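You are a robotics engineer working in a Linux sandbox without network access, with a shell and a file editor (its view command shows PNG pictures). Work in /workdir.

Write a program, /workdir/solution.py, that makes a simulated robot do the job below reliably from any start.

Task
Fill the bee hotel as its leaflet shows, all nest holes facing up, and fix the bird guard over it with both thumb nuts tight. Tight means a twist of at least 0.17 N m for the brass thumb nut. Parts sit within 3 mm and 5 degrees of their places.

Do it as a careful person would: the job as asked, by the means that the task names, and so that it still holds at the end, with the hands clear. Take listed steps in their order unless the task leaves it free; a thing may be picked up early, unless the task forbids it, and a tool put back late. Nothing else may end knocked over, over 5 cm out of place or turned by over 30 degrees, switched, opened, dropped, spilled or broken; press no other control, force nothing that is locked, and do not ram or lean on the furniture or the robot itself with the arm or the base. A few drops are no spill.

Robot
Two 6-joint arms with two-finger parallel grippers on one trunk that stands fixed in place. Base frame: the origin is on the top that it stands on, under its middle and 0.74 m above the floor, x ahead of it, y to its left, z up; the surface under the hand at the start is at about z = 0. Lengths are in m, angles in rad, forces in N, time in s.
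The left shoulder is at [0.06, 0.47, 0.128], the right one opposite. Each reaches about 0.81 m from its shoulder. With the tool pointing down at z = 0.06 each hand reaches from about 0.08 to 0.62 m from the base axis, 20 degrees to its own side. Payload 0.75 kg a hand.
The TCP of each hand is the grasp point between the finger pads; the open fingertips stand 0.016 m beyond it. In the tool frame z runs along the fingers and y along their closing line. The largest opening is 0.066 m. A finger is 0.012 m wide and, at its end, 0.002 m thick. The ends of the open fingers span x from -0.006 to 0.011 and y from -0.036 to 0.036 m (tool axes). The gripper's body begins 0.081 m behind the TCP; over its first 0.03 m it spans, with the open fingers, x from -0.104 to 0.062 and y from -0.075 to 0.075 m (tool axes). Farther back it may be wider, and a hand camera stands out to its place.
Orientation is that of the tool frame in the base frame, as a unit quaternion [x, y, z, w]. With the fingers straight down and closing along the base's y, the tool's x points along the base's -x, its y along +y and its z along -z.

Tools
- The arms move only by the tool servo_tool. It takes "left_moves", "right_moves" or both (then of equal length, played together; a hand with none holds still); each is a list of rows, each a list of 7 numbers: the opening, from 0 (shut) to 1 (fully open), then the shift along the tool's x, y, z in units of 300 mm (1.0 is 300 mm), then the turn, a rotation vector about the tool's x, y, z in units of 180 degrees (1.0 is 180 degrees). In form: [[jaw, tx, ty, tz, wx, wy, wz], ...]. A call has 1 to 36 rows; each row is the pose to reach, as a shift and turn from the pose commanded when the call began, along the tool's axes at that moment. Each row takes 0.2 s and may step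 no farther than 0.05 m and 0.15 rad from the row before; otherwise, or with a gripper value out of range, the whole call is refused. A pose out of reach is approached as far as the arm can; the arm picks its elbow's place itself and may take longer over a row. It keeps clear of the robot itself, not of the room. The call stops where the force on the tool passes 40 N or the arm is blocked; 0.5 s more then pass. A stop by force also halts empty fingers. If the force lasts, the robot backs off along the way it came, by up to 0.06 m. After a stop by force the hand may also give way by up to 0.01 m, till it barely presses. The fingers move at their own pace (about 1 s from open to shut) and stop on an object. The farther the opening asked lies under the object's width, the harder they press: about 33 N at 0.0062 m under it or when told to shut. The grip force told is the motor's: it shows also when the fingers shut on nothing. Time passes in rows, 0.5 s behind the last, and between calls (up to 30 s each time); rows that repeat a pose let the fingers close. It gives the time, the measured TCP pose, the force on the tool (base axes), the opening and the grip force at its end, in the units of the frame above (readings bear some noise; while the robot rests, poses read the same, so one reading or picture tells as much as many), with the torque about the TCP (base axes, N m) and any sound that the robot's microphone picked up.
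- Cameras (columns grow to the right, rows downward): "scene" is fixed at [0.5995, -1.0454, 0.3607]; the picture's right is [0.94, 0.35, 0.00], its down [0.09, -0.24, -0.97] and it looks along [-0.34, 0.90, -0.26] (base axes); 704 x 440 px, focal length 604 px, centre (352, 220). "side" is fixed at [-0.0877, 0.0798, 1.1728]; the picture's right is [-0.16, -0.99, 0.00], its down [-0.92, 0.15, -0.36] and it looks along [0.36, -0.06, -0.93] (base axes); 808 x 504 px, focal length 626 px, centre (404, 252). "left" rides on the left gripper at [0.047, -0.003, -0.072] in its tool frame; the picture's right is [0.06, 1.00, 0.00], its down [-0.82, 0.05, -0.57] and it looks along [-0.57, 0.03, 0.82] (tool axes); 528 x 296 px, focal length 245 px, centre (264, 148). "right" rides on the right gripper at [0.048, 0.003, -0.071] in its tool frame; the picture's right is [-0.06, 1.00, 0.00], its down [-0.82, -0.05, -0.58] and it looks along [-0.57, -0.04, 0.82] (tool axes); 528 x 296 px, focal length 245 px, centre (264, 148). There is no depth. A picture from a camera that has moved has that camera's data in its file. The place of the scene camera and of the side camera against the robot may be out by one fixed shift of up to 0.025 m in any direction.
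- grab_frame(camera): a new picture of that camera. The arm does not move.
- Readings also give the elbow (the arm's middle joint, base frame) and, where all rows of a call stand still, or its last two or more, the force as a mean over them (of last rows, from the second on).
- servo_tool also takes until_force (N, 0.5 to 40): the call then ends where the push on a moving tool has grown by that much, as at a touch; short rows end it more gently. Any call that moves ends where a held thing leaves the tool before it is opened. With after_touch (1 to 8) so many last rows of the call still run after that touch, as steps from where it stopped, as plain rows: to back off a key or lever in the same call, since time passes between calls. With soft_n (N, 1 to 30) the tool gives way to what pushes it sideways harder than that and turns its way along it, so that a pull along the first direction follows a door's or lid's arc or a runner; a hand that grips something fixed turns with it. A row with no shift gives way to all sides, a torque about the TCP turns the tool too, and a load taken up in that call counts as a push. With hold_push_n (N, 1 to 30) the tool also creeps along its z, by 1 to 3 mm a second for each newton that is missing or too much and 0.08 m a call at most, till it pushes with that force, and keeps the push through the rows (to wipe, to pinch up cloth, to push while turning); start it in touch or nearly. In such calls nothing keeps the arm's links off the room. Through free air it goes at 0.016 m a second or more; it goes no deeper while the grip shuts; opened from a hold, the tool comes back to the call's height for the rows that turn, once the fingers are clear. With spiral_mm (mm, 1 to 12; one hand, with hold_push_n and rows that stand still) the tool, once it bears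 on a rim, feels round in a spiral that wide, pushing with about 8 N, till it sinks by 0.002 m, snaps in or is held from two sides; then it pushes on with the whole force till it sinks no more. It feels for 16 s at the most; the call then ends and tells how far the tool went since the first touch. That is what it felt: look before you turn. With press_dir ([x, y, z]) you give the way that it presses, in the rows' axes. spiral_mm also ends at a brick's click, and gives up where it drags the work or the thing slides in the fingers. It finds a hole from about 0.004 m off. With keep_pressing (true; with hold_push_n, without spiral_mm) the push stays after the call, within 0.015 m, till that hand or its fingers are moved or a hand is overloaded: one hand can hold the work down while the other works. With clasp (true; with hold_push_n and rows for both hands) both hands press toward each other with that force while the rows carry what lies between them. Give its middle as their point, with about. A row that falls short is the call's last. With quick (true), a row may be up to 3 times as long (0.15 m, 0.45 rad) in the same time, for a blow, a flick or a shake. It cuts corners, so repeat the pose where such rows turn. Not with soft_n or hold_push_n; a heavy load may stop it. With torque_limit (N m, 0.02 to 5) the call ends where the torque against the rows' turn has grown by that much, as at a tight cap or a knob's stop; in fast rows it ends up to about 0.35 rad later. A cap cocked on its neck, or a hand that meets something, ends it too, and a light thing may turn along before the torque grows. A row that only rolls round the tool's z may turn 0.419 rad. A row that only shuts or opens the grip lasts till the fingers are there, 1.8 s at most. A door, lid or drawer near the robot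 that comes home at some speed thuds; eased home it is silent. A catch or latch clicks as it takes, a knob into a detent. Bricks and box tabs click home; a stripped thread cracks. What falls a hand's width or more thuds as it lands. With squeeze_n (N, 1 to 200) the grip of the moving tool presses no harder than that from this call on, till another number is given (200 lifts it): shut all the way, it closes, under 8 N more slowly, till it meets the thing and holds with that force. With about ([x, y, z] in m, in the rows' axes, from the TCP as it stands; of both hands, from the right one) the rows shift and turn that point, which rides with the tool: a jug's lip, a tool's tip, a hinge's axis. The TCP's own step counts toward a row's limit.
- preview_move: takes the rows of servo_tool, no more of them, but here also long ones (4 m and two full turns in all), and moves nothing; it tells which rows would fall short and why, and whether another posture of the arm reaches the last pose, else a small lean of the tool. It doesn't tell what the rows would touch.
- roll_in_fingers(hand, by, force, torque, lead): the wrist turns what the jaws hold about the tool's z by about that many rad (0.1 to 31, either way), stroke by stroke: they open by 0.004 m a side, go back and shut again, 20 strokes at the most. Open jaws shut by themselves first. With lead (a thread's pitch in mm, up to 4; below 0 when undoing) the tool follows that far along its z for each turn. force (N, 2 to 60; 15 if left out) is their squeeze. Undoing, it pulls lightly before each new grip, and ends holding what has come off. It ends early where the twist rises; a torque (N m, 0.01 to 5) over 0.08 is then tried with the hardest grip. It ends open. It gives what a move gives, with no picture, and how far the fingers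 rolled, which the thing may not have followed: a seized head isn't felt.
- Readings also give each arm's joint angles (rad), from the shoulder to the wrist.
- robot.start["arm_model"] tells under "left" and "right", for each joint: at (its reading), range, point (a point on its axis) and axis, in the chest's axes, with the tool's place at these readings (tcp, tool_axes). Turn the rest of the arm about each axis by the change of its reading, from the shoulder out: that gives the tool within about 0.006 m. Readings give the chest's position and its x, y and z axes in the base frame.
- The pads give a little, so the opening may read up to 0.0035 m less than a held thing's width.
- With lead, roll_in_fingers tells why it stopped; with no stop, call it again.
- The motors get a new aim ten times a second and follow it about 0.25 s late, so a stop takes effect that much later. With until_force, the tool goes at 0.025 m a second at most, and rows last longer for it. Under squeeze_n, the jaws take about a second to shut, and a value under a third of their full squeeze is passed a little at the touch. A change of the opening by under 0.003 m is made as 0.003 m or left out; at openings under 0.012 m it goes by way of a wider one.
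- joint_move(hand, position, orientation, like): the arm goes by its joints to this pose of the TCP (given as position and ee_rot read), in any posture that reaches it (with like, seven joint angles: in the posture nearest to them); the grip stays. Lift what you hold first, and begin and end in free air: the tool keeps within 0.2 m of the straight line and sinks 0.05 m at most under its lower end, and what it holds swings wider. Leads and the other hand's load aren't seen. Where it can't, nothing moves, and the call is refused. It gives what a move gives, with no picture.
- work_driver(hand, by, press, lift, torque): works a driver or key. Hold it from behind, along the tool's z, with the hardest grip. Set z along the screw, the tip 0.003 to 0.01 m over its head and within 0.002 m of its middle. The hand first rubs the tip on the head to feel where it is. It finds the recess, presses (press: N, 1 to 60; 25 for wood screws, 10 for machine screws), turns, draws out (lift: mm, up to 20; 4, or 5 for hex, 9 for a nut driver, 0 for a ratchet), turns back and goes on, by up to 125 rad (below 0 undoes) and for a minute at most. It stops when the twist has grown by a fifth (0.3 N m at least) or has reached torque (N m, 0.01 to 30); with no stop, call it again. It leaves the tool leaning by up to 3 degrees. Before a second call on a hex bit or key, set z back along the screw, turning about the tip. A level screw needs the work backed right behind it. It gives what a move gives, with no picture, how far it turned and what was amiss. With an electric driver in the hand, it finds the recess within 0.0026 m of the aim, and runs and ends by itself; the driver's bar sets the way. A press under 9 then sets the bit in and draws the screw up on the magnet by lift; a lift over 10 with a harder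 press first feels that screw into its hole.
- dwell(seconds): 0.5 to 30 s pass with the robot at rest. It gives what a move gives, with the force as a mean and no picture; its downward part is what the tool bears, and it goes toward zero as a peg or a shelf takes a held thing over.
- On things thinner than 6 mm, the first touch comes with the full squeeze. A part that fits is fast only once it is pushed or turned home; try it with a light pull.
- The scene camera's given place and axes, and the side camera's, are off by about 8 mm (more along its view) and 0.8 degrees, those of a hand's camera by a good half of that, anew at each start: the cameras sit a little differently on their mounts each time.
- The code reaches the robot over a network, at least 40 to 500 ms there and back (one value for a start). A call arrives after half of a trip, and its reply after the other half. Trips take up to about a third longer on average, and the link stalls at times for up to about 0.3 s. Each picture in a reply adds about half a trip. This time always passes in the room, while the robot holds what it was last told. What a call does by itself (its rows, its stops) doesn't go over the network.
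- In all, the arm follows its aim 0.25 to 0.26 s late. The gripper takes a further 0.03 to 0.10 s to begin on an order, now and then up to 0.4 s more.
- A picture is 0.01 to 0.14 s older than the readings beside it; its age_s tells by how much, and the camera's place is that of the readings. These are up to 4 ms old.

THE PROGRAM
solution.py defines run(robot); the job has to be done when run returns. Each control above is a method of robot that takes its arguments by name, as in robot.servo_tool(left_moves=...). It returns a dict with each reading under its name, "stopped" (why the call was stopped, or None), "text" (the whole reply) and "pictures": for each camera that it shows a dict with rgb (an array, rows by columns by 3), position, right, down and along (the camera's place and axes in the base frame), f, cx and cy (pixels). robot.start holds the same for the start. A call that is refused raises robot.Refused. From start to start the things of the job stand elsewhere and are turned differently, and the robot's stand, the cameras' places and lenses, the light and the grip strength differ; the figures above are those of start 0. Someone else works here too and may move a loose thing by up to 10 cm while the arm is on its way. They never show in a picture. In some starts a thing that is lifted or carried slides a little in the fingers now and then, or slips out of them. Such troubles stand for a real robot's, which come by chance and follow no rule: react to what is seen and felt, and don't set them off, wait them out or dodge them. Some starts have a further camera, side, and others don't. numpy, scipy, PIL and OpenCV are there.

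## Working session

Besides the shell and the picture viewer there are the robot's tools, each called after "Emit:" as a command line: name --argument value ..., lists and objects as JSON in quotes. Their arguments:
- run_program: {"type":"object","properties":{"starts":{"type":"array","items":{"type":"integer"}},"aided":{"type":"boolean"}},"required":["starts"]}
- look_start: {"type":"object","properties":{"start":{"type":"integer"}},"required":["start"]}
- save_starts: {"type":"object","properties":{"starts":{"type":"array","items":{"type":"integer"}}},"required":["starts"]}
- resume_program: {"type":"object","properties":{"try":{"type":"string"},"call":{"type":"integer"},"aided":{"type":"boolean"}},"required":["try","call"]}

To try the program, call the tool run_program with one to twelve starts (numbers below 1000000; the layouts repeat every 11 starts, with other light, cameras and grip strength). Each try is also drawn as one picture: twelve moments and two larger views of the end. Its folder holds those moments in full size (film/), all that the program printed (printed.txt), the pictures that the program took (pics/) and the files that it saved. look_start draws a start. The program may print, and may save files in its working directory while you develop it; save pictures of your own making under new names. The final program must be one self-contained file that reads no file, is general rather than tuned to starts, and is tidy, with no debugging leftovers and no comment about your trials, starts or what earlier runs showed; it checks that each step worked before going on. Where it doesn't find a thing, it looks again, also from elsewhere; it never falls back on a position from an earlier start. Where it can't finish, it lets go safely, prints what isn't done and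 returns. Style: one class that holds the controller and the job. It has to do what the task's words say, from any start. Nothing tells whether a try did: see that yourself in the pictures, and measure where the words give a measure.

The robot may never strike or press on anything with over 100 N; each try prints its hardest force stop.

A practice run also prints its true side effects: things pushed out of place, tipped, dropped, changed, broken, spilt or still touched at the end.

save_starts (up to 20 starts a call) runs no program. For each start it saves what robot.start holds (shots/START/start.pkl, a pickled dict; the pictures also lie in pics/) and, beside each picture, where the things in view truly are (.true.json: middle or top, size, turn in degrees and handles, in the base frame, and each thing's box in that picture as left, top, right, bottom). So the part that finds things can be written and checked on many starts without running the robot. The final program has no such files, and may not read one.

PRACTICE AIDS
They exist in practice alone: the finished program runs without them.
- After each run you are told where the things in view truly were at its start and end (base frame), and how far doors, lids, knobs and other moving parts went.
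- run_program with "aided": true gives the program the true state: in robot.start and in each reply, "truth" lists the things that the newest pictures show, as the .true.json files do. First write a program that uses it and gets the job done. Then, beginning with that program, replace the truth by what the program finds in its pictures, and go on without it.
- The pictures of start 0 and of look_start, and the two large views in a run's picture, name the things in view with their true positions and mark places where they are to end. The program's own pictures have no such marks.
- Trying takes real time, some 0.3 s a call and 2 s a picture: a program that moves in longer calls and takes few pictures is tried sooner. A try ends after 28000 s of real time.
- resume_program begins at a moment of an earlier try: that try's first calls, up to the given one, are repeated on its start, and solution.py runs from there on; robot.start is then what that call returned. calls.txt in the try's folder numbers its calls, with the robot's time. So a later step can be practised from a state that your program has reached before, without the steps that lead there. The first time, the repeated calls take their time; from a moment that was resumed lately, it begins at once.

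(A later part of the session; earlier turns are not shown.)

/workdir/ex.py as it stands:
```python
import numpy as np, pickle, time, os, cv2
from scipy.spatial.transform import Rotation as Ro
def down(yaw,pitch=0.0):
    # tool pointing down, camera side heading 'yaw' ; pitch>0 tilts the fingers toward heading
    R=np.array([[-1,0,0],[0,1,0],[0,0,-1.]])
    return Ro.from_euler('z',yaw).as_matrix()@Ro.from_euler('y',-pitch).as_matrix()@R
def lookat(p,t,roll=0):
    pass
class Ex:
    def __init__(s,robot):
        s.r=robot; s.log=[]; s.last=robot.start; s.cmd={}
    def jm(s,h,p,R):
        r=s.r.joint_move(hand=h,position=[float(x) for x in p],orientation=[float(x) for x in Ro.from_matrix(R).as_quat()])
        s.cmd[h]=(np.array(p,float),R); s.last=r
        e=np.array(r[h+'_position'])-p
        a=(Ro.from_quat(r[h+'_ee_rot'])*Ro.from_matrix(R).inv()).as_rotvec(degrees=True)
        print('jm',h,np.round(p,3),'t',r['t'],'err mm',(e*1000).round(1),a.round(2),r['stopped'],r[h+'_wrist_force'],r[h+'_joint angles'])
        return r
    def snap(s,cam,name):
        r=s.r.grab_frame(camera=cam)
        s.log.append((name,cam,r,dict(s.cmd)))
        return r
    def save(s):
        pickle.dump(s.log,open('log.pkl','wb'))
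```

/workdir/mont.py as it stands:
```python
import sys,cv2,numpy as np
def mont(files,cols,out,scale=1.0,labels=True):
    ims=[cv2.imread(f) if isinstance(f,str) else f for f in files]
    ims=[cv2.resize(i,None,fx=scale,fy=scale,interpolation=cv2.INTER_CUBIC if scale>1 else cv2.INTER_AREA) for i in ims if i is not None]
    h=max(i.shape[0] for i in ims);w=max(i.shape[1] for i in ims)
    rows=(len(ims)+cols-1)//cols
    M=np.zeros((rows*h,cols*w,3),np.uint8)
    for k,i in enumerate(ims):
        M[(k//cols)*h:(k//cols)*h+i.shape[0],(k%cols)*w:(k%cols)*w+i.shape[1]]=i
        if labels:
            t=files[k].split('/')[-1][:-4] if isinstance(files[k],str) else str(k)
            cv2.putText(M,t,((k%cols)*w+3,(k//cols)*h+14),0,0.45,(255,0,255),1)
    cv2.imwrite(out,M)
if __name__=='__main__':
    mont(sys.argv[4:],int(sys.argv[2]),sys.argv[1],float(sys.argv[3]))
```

View /workdir/v/a.png

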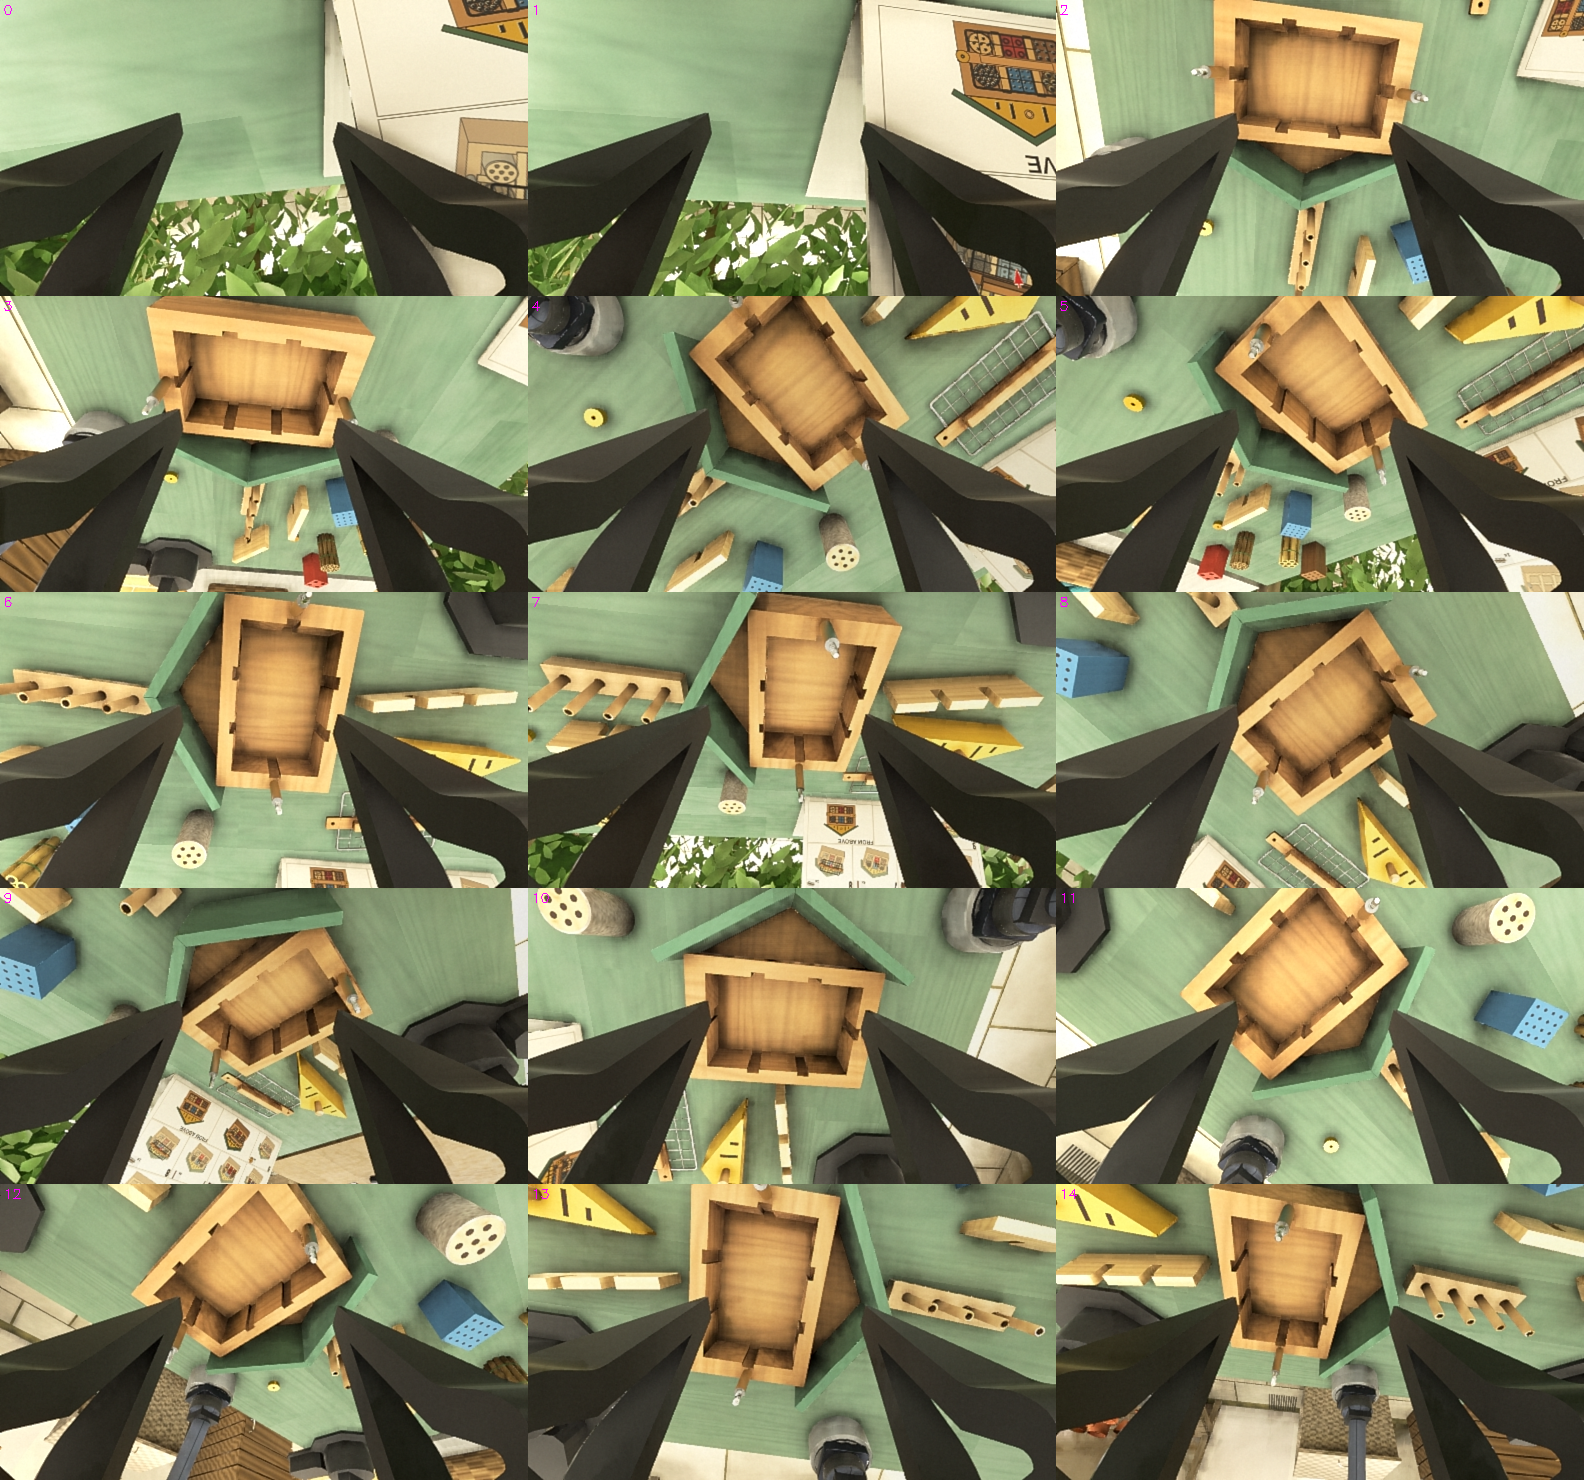

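```bash
cd /workdir; python3 - <<'E'
import pickle,cv2
from mont import mont
L=pickle.load(open('runs/003_start1/log.pkl','rb'))
im=lambda i:L[i][2]['pictures'][L[i][1]]['rgb'][:,:,::-1].copy()
mont([im(i)[:220] for i in (15,16,18,19,20,22,23,25,26,27,29,30,31,33,35,37,39,41)],3,'v/a.png')
def cr(i,x0,y0,x1,y1,s): return cv2.resize(im(i)[y0:y1,x0:x1],None,fx=s,fy=s,interpolation=cv2.INTER_CUBIC)
mont([cr(7,270,15,350,85,6),cr(12,270,20,350,90,6),cr(5,190,15,270,85,6),cr(3,125,55,205,125,6),cr(1,400,0,528,150,3)[::-1,::-1],cr(4,30,85,110,155,6)],3,'v/b.png')
E
```

```text
(no output)
```

View /workdir/v/a.png

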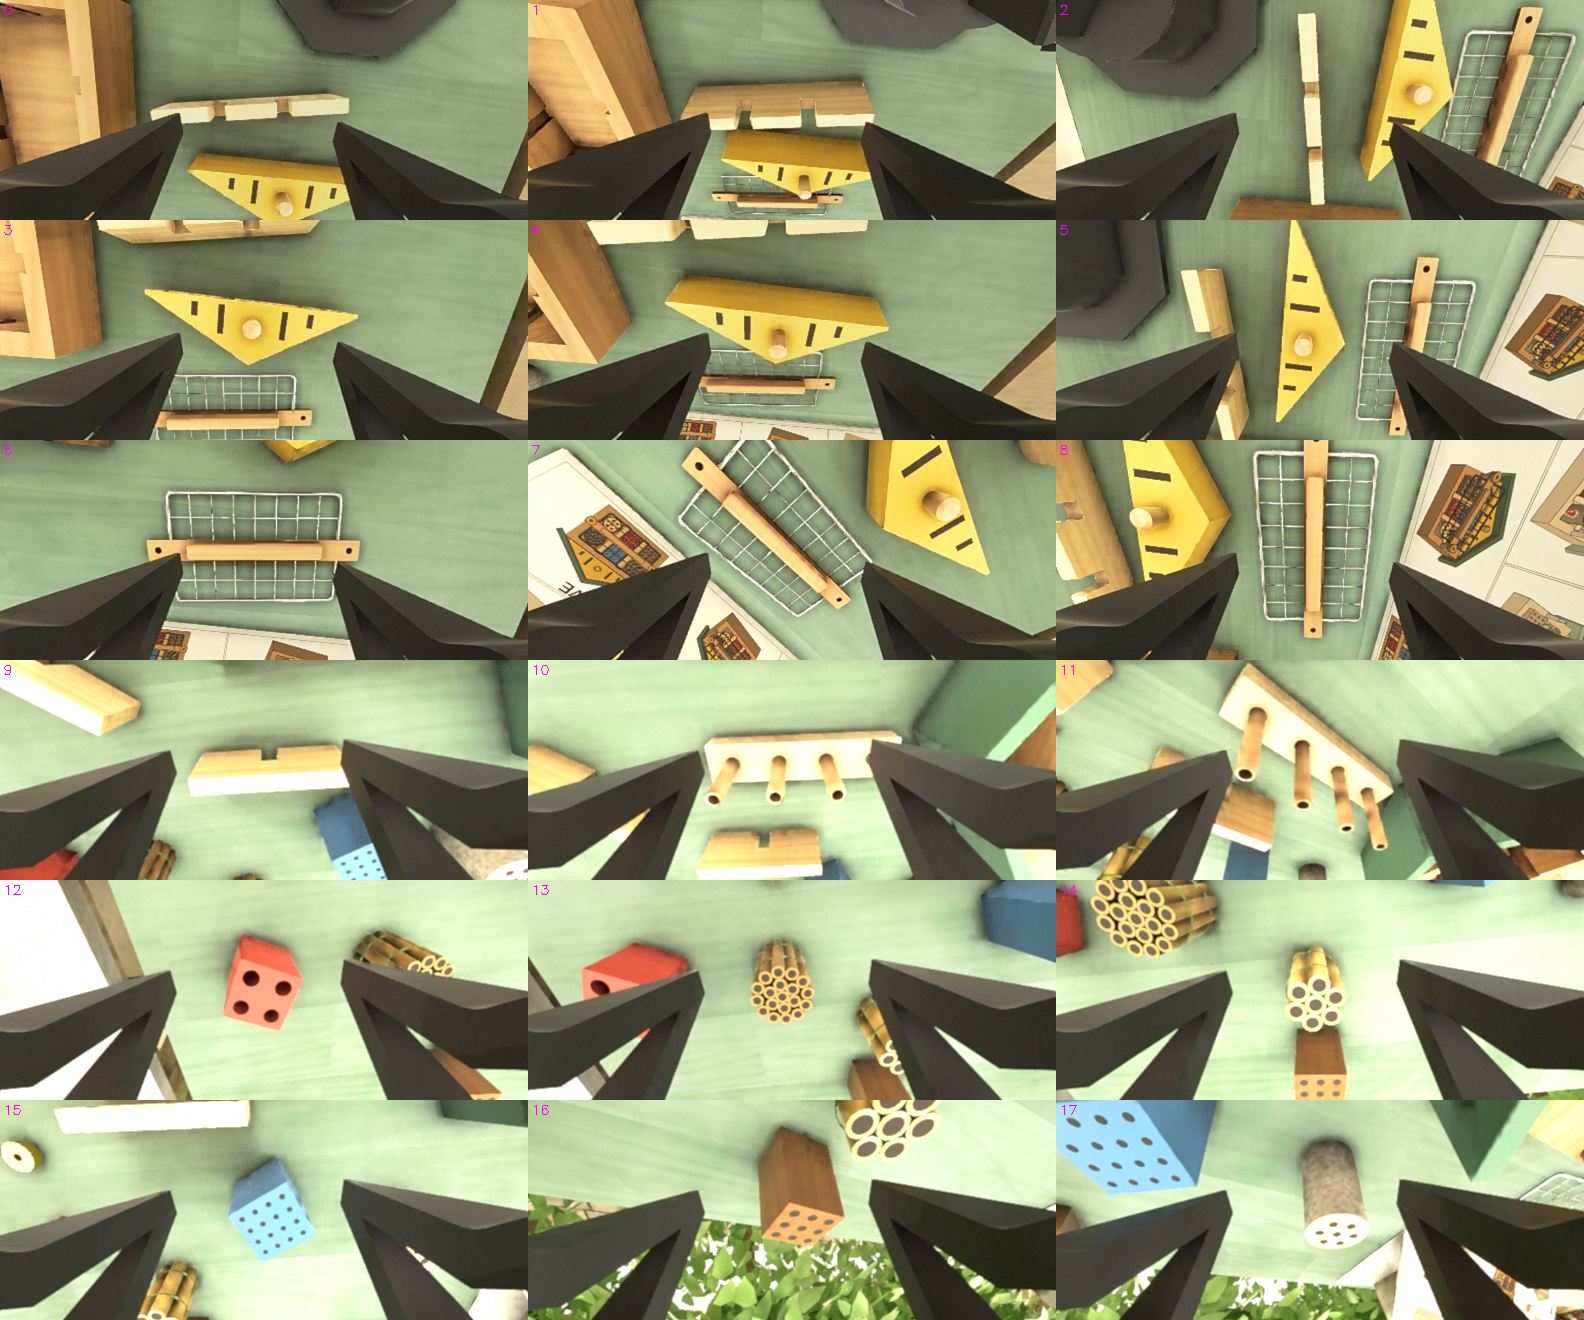

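View /workdir/v/b.png

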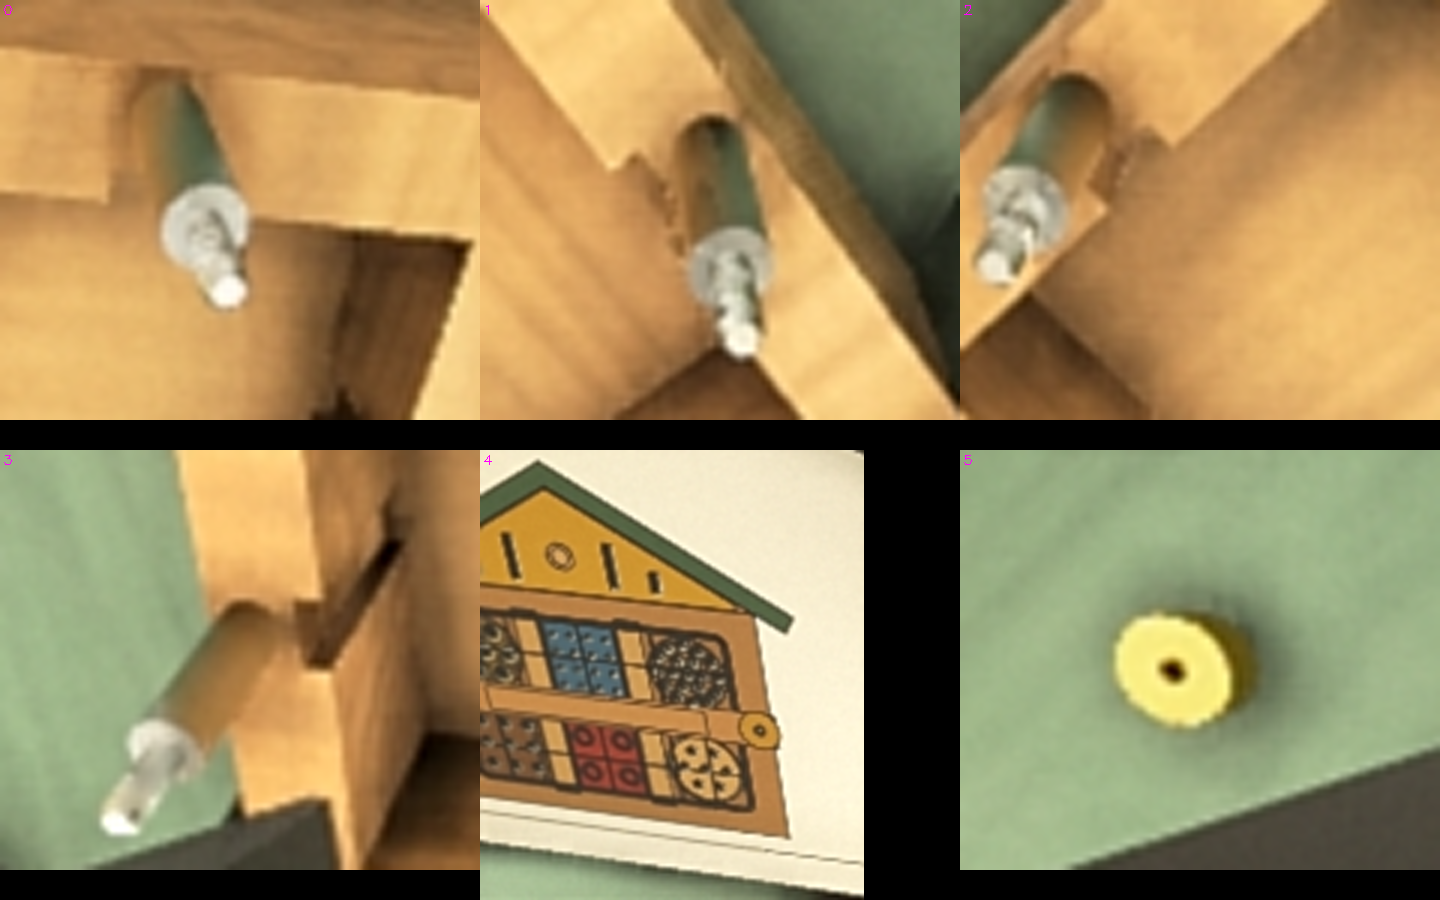

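```bash
cd /workdir
python3 - <<'E'
import pickle,cv2
from mont import mont
L=pickle.load(open('runs/003_start1/log.pkl','rb'))
im=lambda i:L[i][2]['pictures'][L[i][1]]['rgb'][:,:,::-1].copy()
def cr(i,x0,y0,x1,y1,s): return cv2.resize(im(i)[y0:y1,x0:x1],None,fx=s,fy=s,interpolation=cv2.INTER_CUBIC)
mont([cr(10,120,0,390,210,3),cr(3,120,0,390,210,3)],2,'v/a.png')
E
```

```text
(no output)
```

View /workdir/v/a.png

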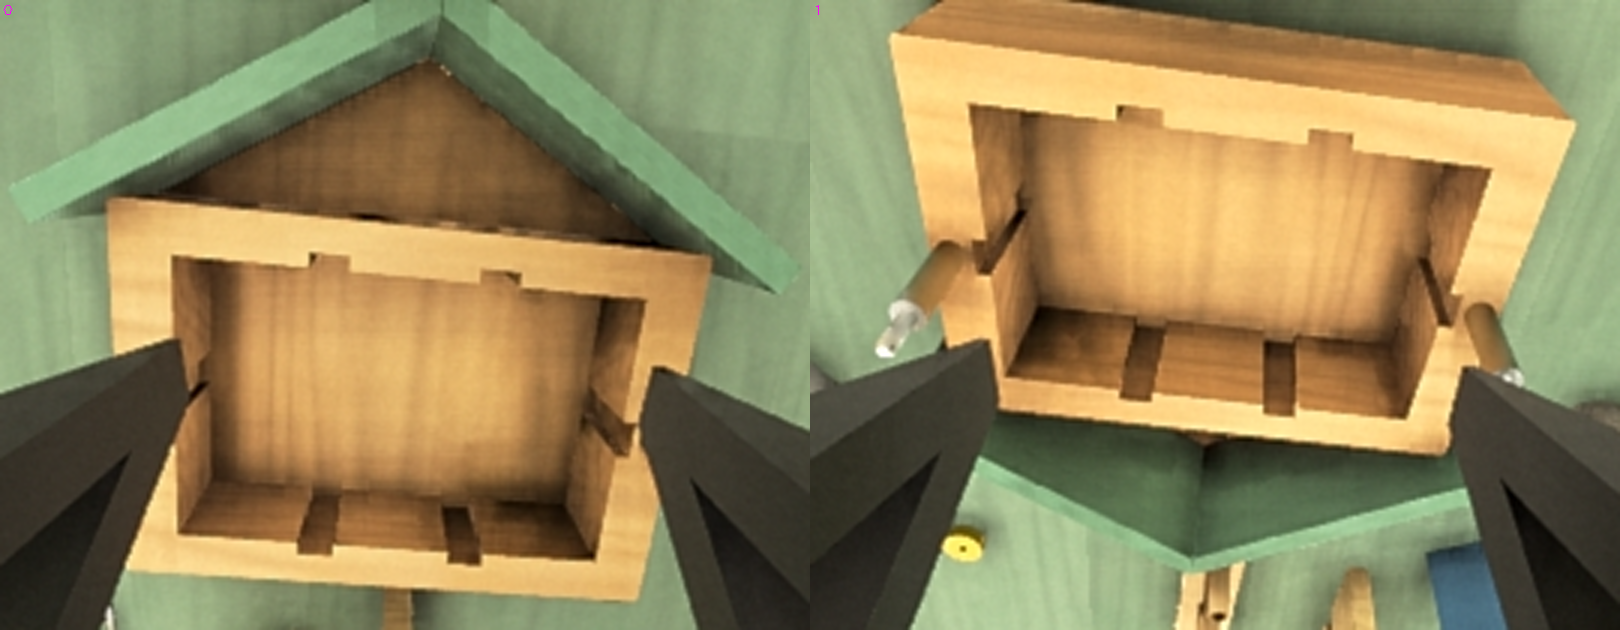

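```bash
cd /workdir; cat > ba0.py <<'E'
import pickle,numpy as np
from scipy.optimize import least_squares
from scipy.spatial.transform import Rotation as Ro
L=pickle.load(open('runs/003_start1/log.pkl','rb'))
P0=dict(A=110,B=76,b=57,H=66,F=8,g=5,x1=24,x2=40,rx=134,ry=68,rx2=129,ry2=60,ap=140,ap2=148,R=80,px=102,ps=115,pt=137)
def pts(p):
    globals().update(p); a=89
    return {10:[((-A,B,H),(109,197)),((A,B,H),(712,257)),((A,-B,H),(637,601)),((-A,-B,H),(130,570)),((-a,b,H),(172,256)),((a,b,H),(646,300)),((a,-b,H),(594,560)),((-a,-b,H),(179,532)),((-a,-b,F),(213,480)),((a,-b,F),(566,504)),
    ((-x2,b+g,H),(309,253)),((-x1,b+g,H),(349,257)),((x1,b+g,H),(482,270)),((x2,b+g,H),(521,273)),((-x2,-b-g,H),(298,553)),((-x1,-b-g,H),(331,555)),((x1,-b-g,H),(448,563)),((x2,-b-g,H),(481,565)),
    ((-rx,ry,R),(10,186)),((-rx2,ry2,R),(28,222)),((rx,ry,R),(799,267)),((rx2,ry2,R),(778,293)),((0,ap,R),(441,14)),((0,ap,F),(433,60))],
    3:[((A,-B,H),(81,34)),((-A,-B,H),(766,122)),((-A,B,H),(637,456)),((a,-b,H),(159,103)),((-a,-b,H),(681,169)),((-a,b,H),(598,418)),((a,b,H),(196,376)),((a,b,F),(231,307)),((-a,b,F),(586,342)),((0,ap2,R),(380,570)),((0,ap,R),(382,557)),((px,0,H),(135,252)),((px,0,ps),(98,316)),((px,0,pt),(75,351))]}
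K=list(P0)
def res(x):
    p=dict(zip(K,x[12:])); out=[]
    for j,(i,v) in enumerate(pts(p).items()):
        c=L[i][2]['pictures']['left']; Rc=np.c_[c['right'],c['down'],c['along']]
        X=np.array([q[0] for q in v],float)/1000; uv=np.array([q[1] for q in v])/3+[120,0]
        W=X*[-1,-1,1]+[0.249,0.158,0]
        C=(W-c['position']-x[6*j:6*j+3])@Rc@Ro.from_rotvec(x[6*j+3:6*j+6]).as_matrix()
        out+=list((C[:,:2]/C[:,2:]*c['f']+[264,148]-uv).ravel())
    return np.r_[out,p['F']-8]
s=least_squares(res,np.r_[np.zeros(12),list(P0.values())],x_scale='jac')
print(np.std(s.fun),s.x[:12].round(4),dict(zip(K,s.x[12:].round(1).tolist())))
E
python3 ba0.py
```

```text
0.45336738223791406 [ 0.0027 -0.0048  0.0041  0.0053  0.0262 -0.0402  0.0021  0.013  -0.0019
  0.0014  0.0174 -0.0443] {'A': 110.9, 'B': 75.2, 'b': 56.7, 'H': 67.0, 'F': 8.0, 'g': 5.6, 'x1': 25.0, 'x2': 39.6, 'rx': 133.6, 'ry': 76.3, 'rx2': 128.6, 'ry2': 66.1, 'ap': 139.7, 'ap2': 149.7, 'R': 90.2, 'px': 104.6, 'ps': 110.5, 'pt': 130.7}
```

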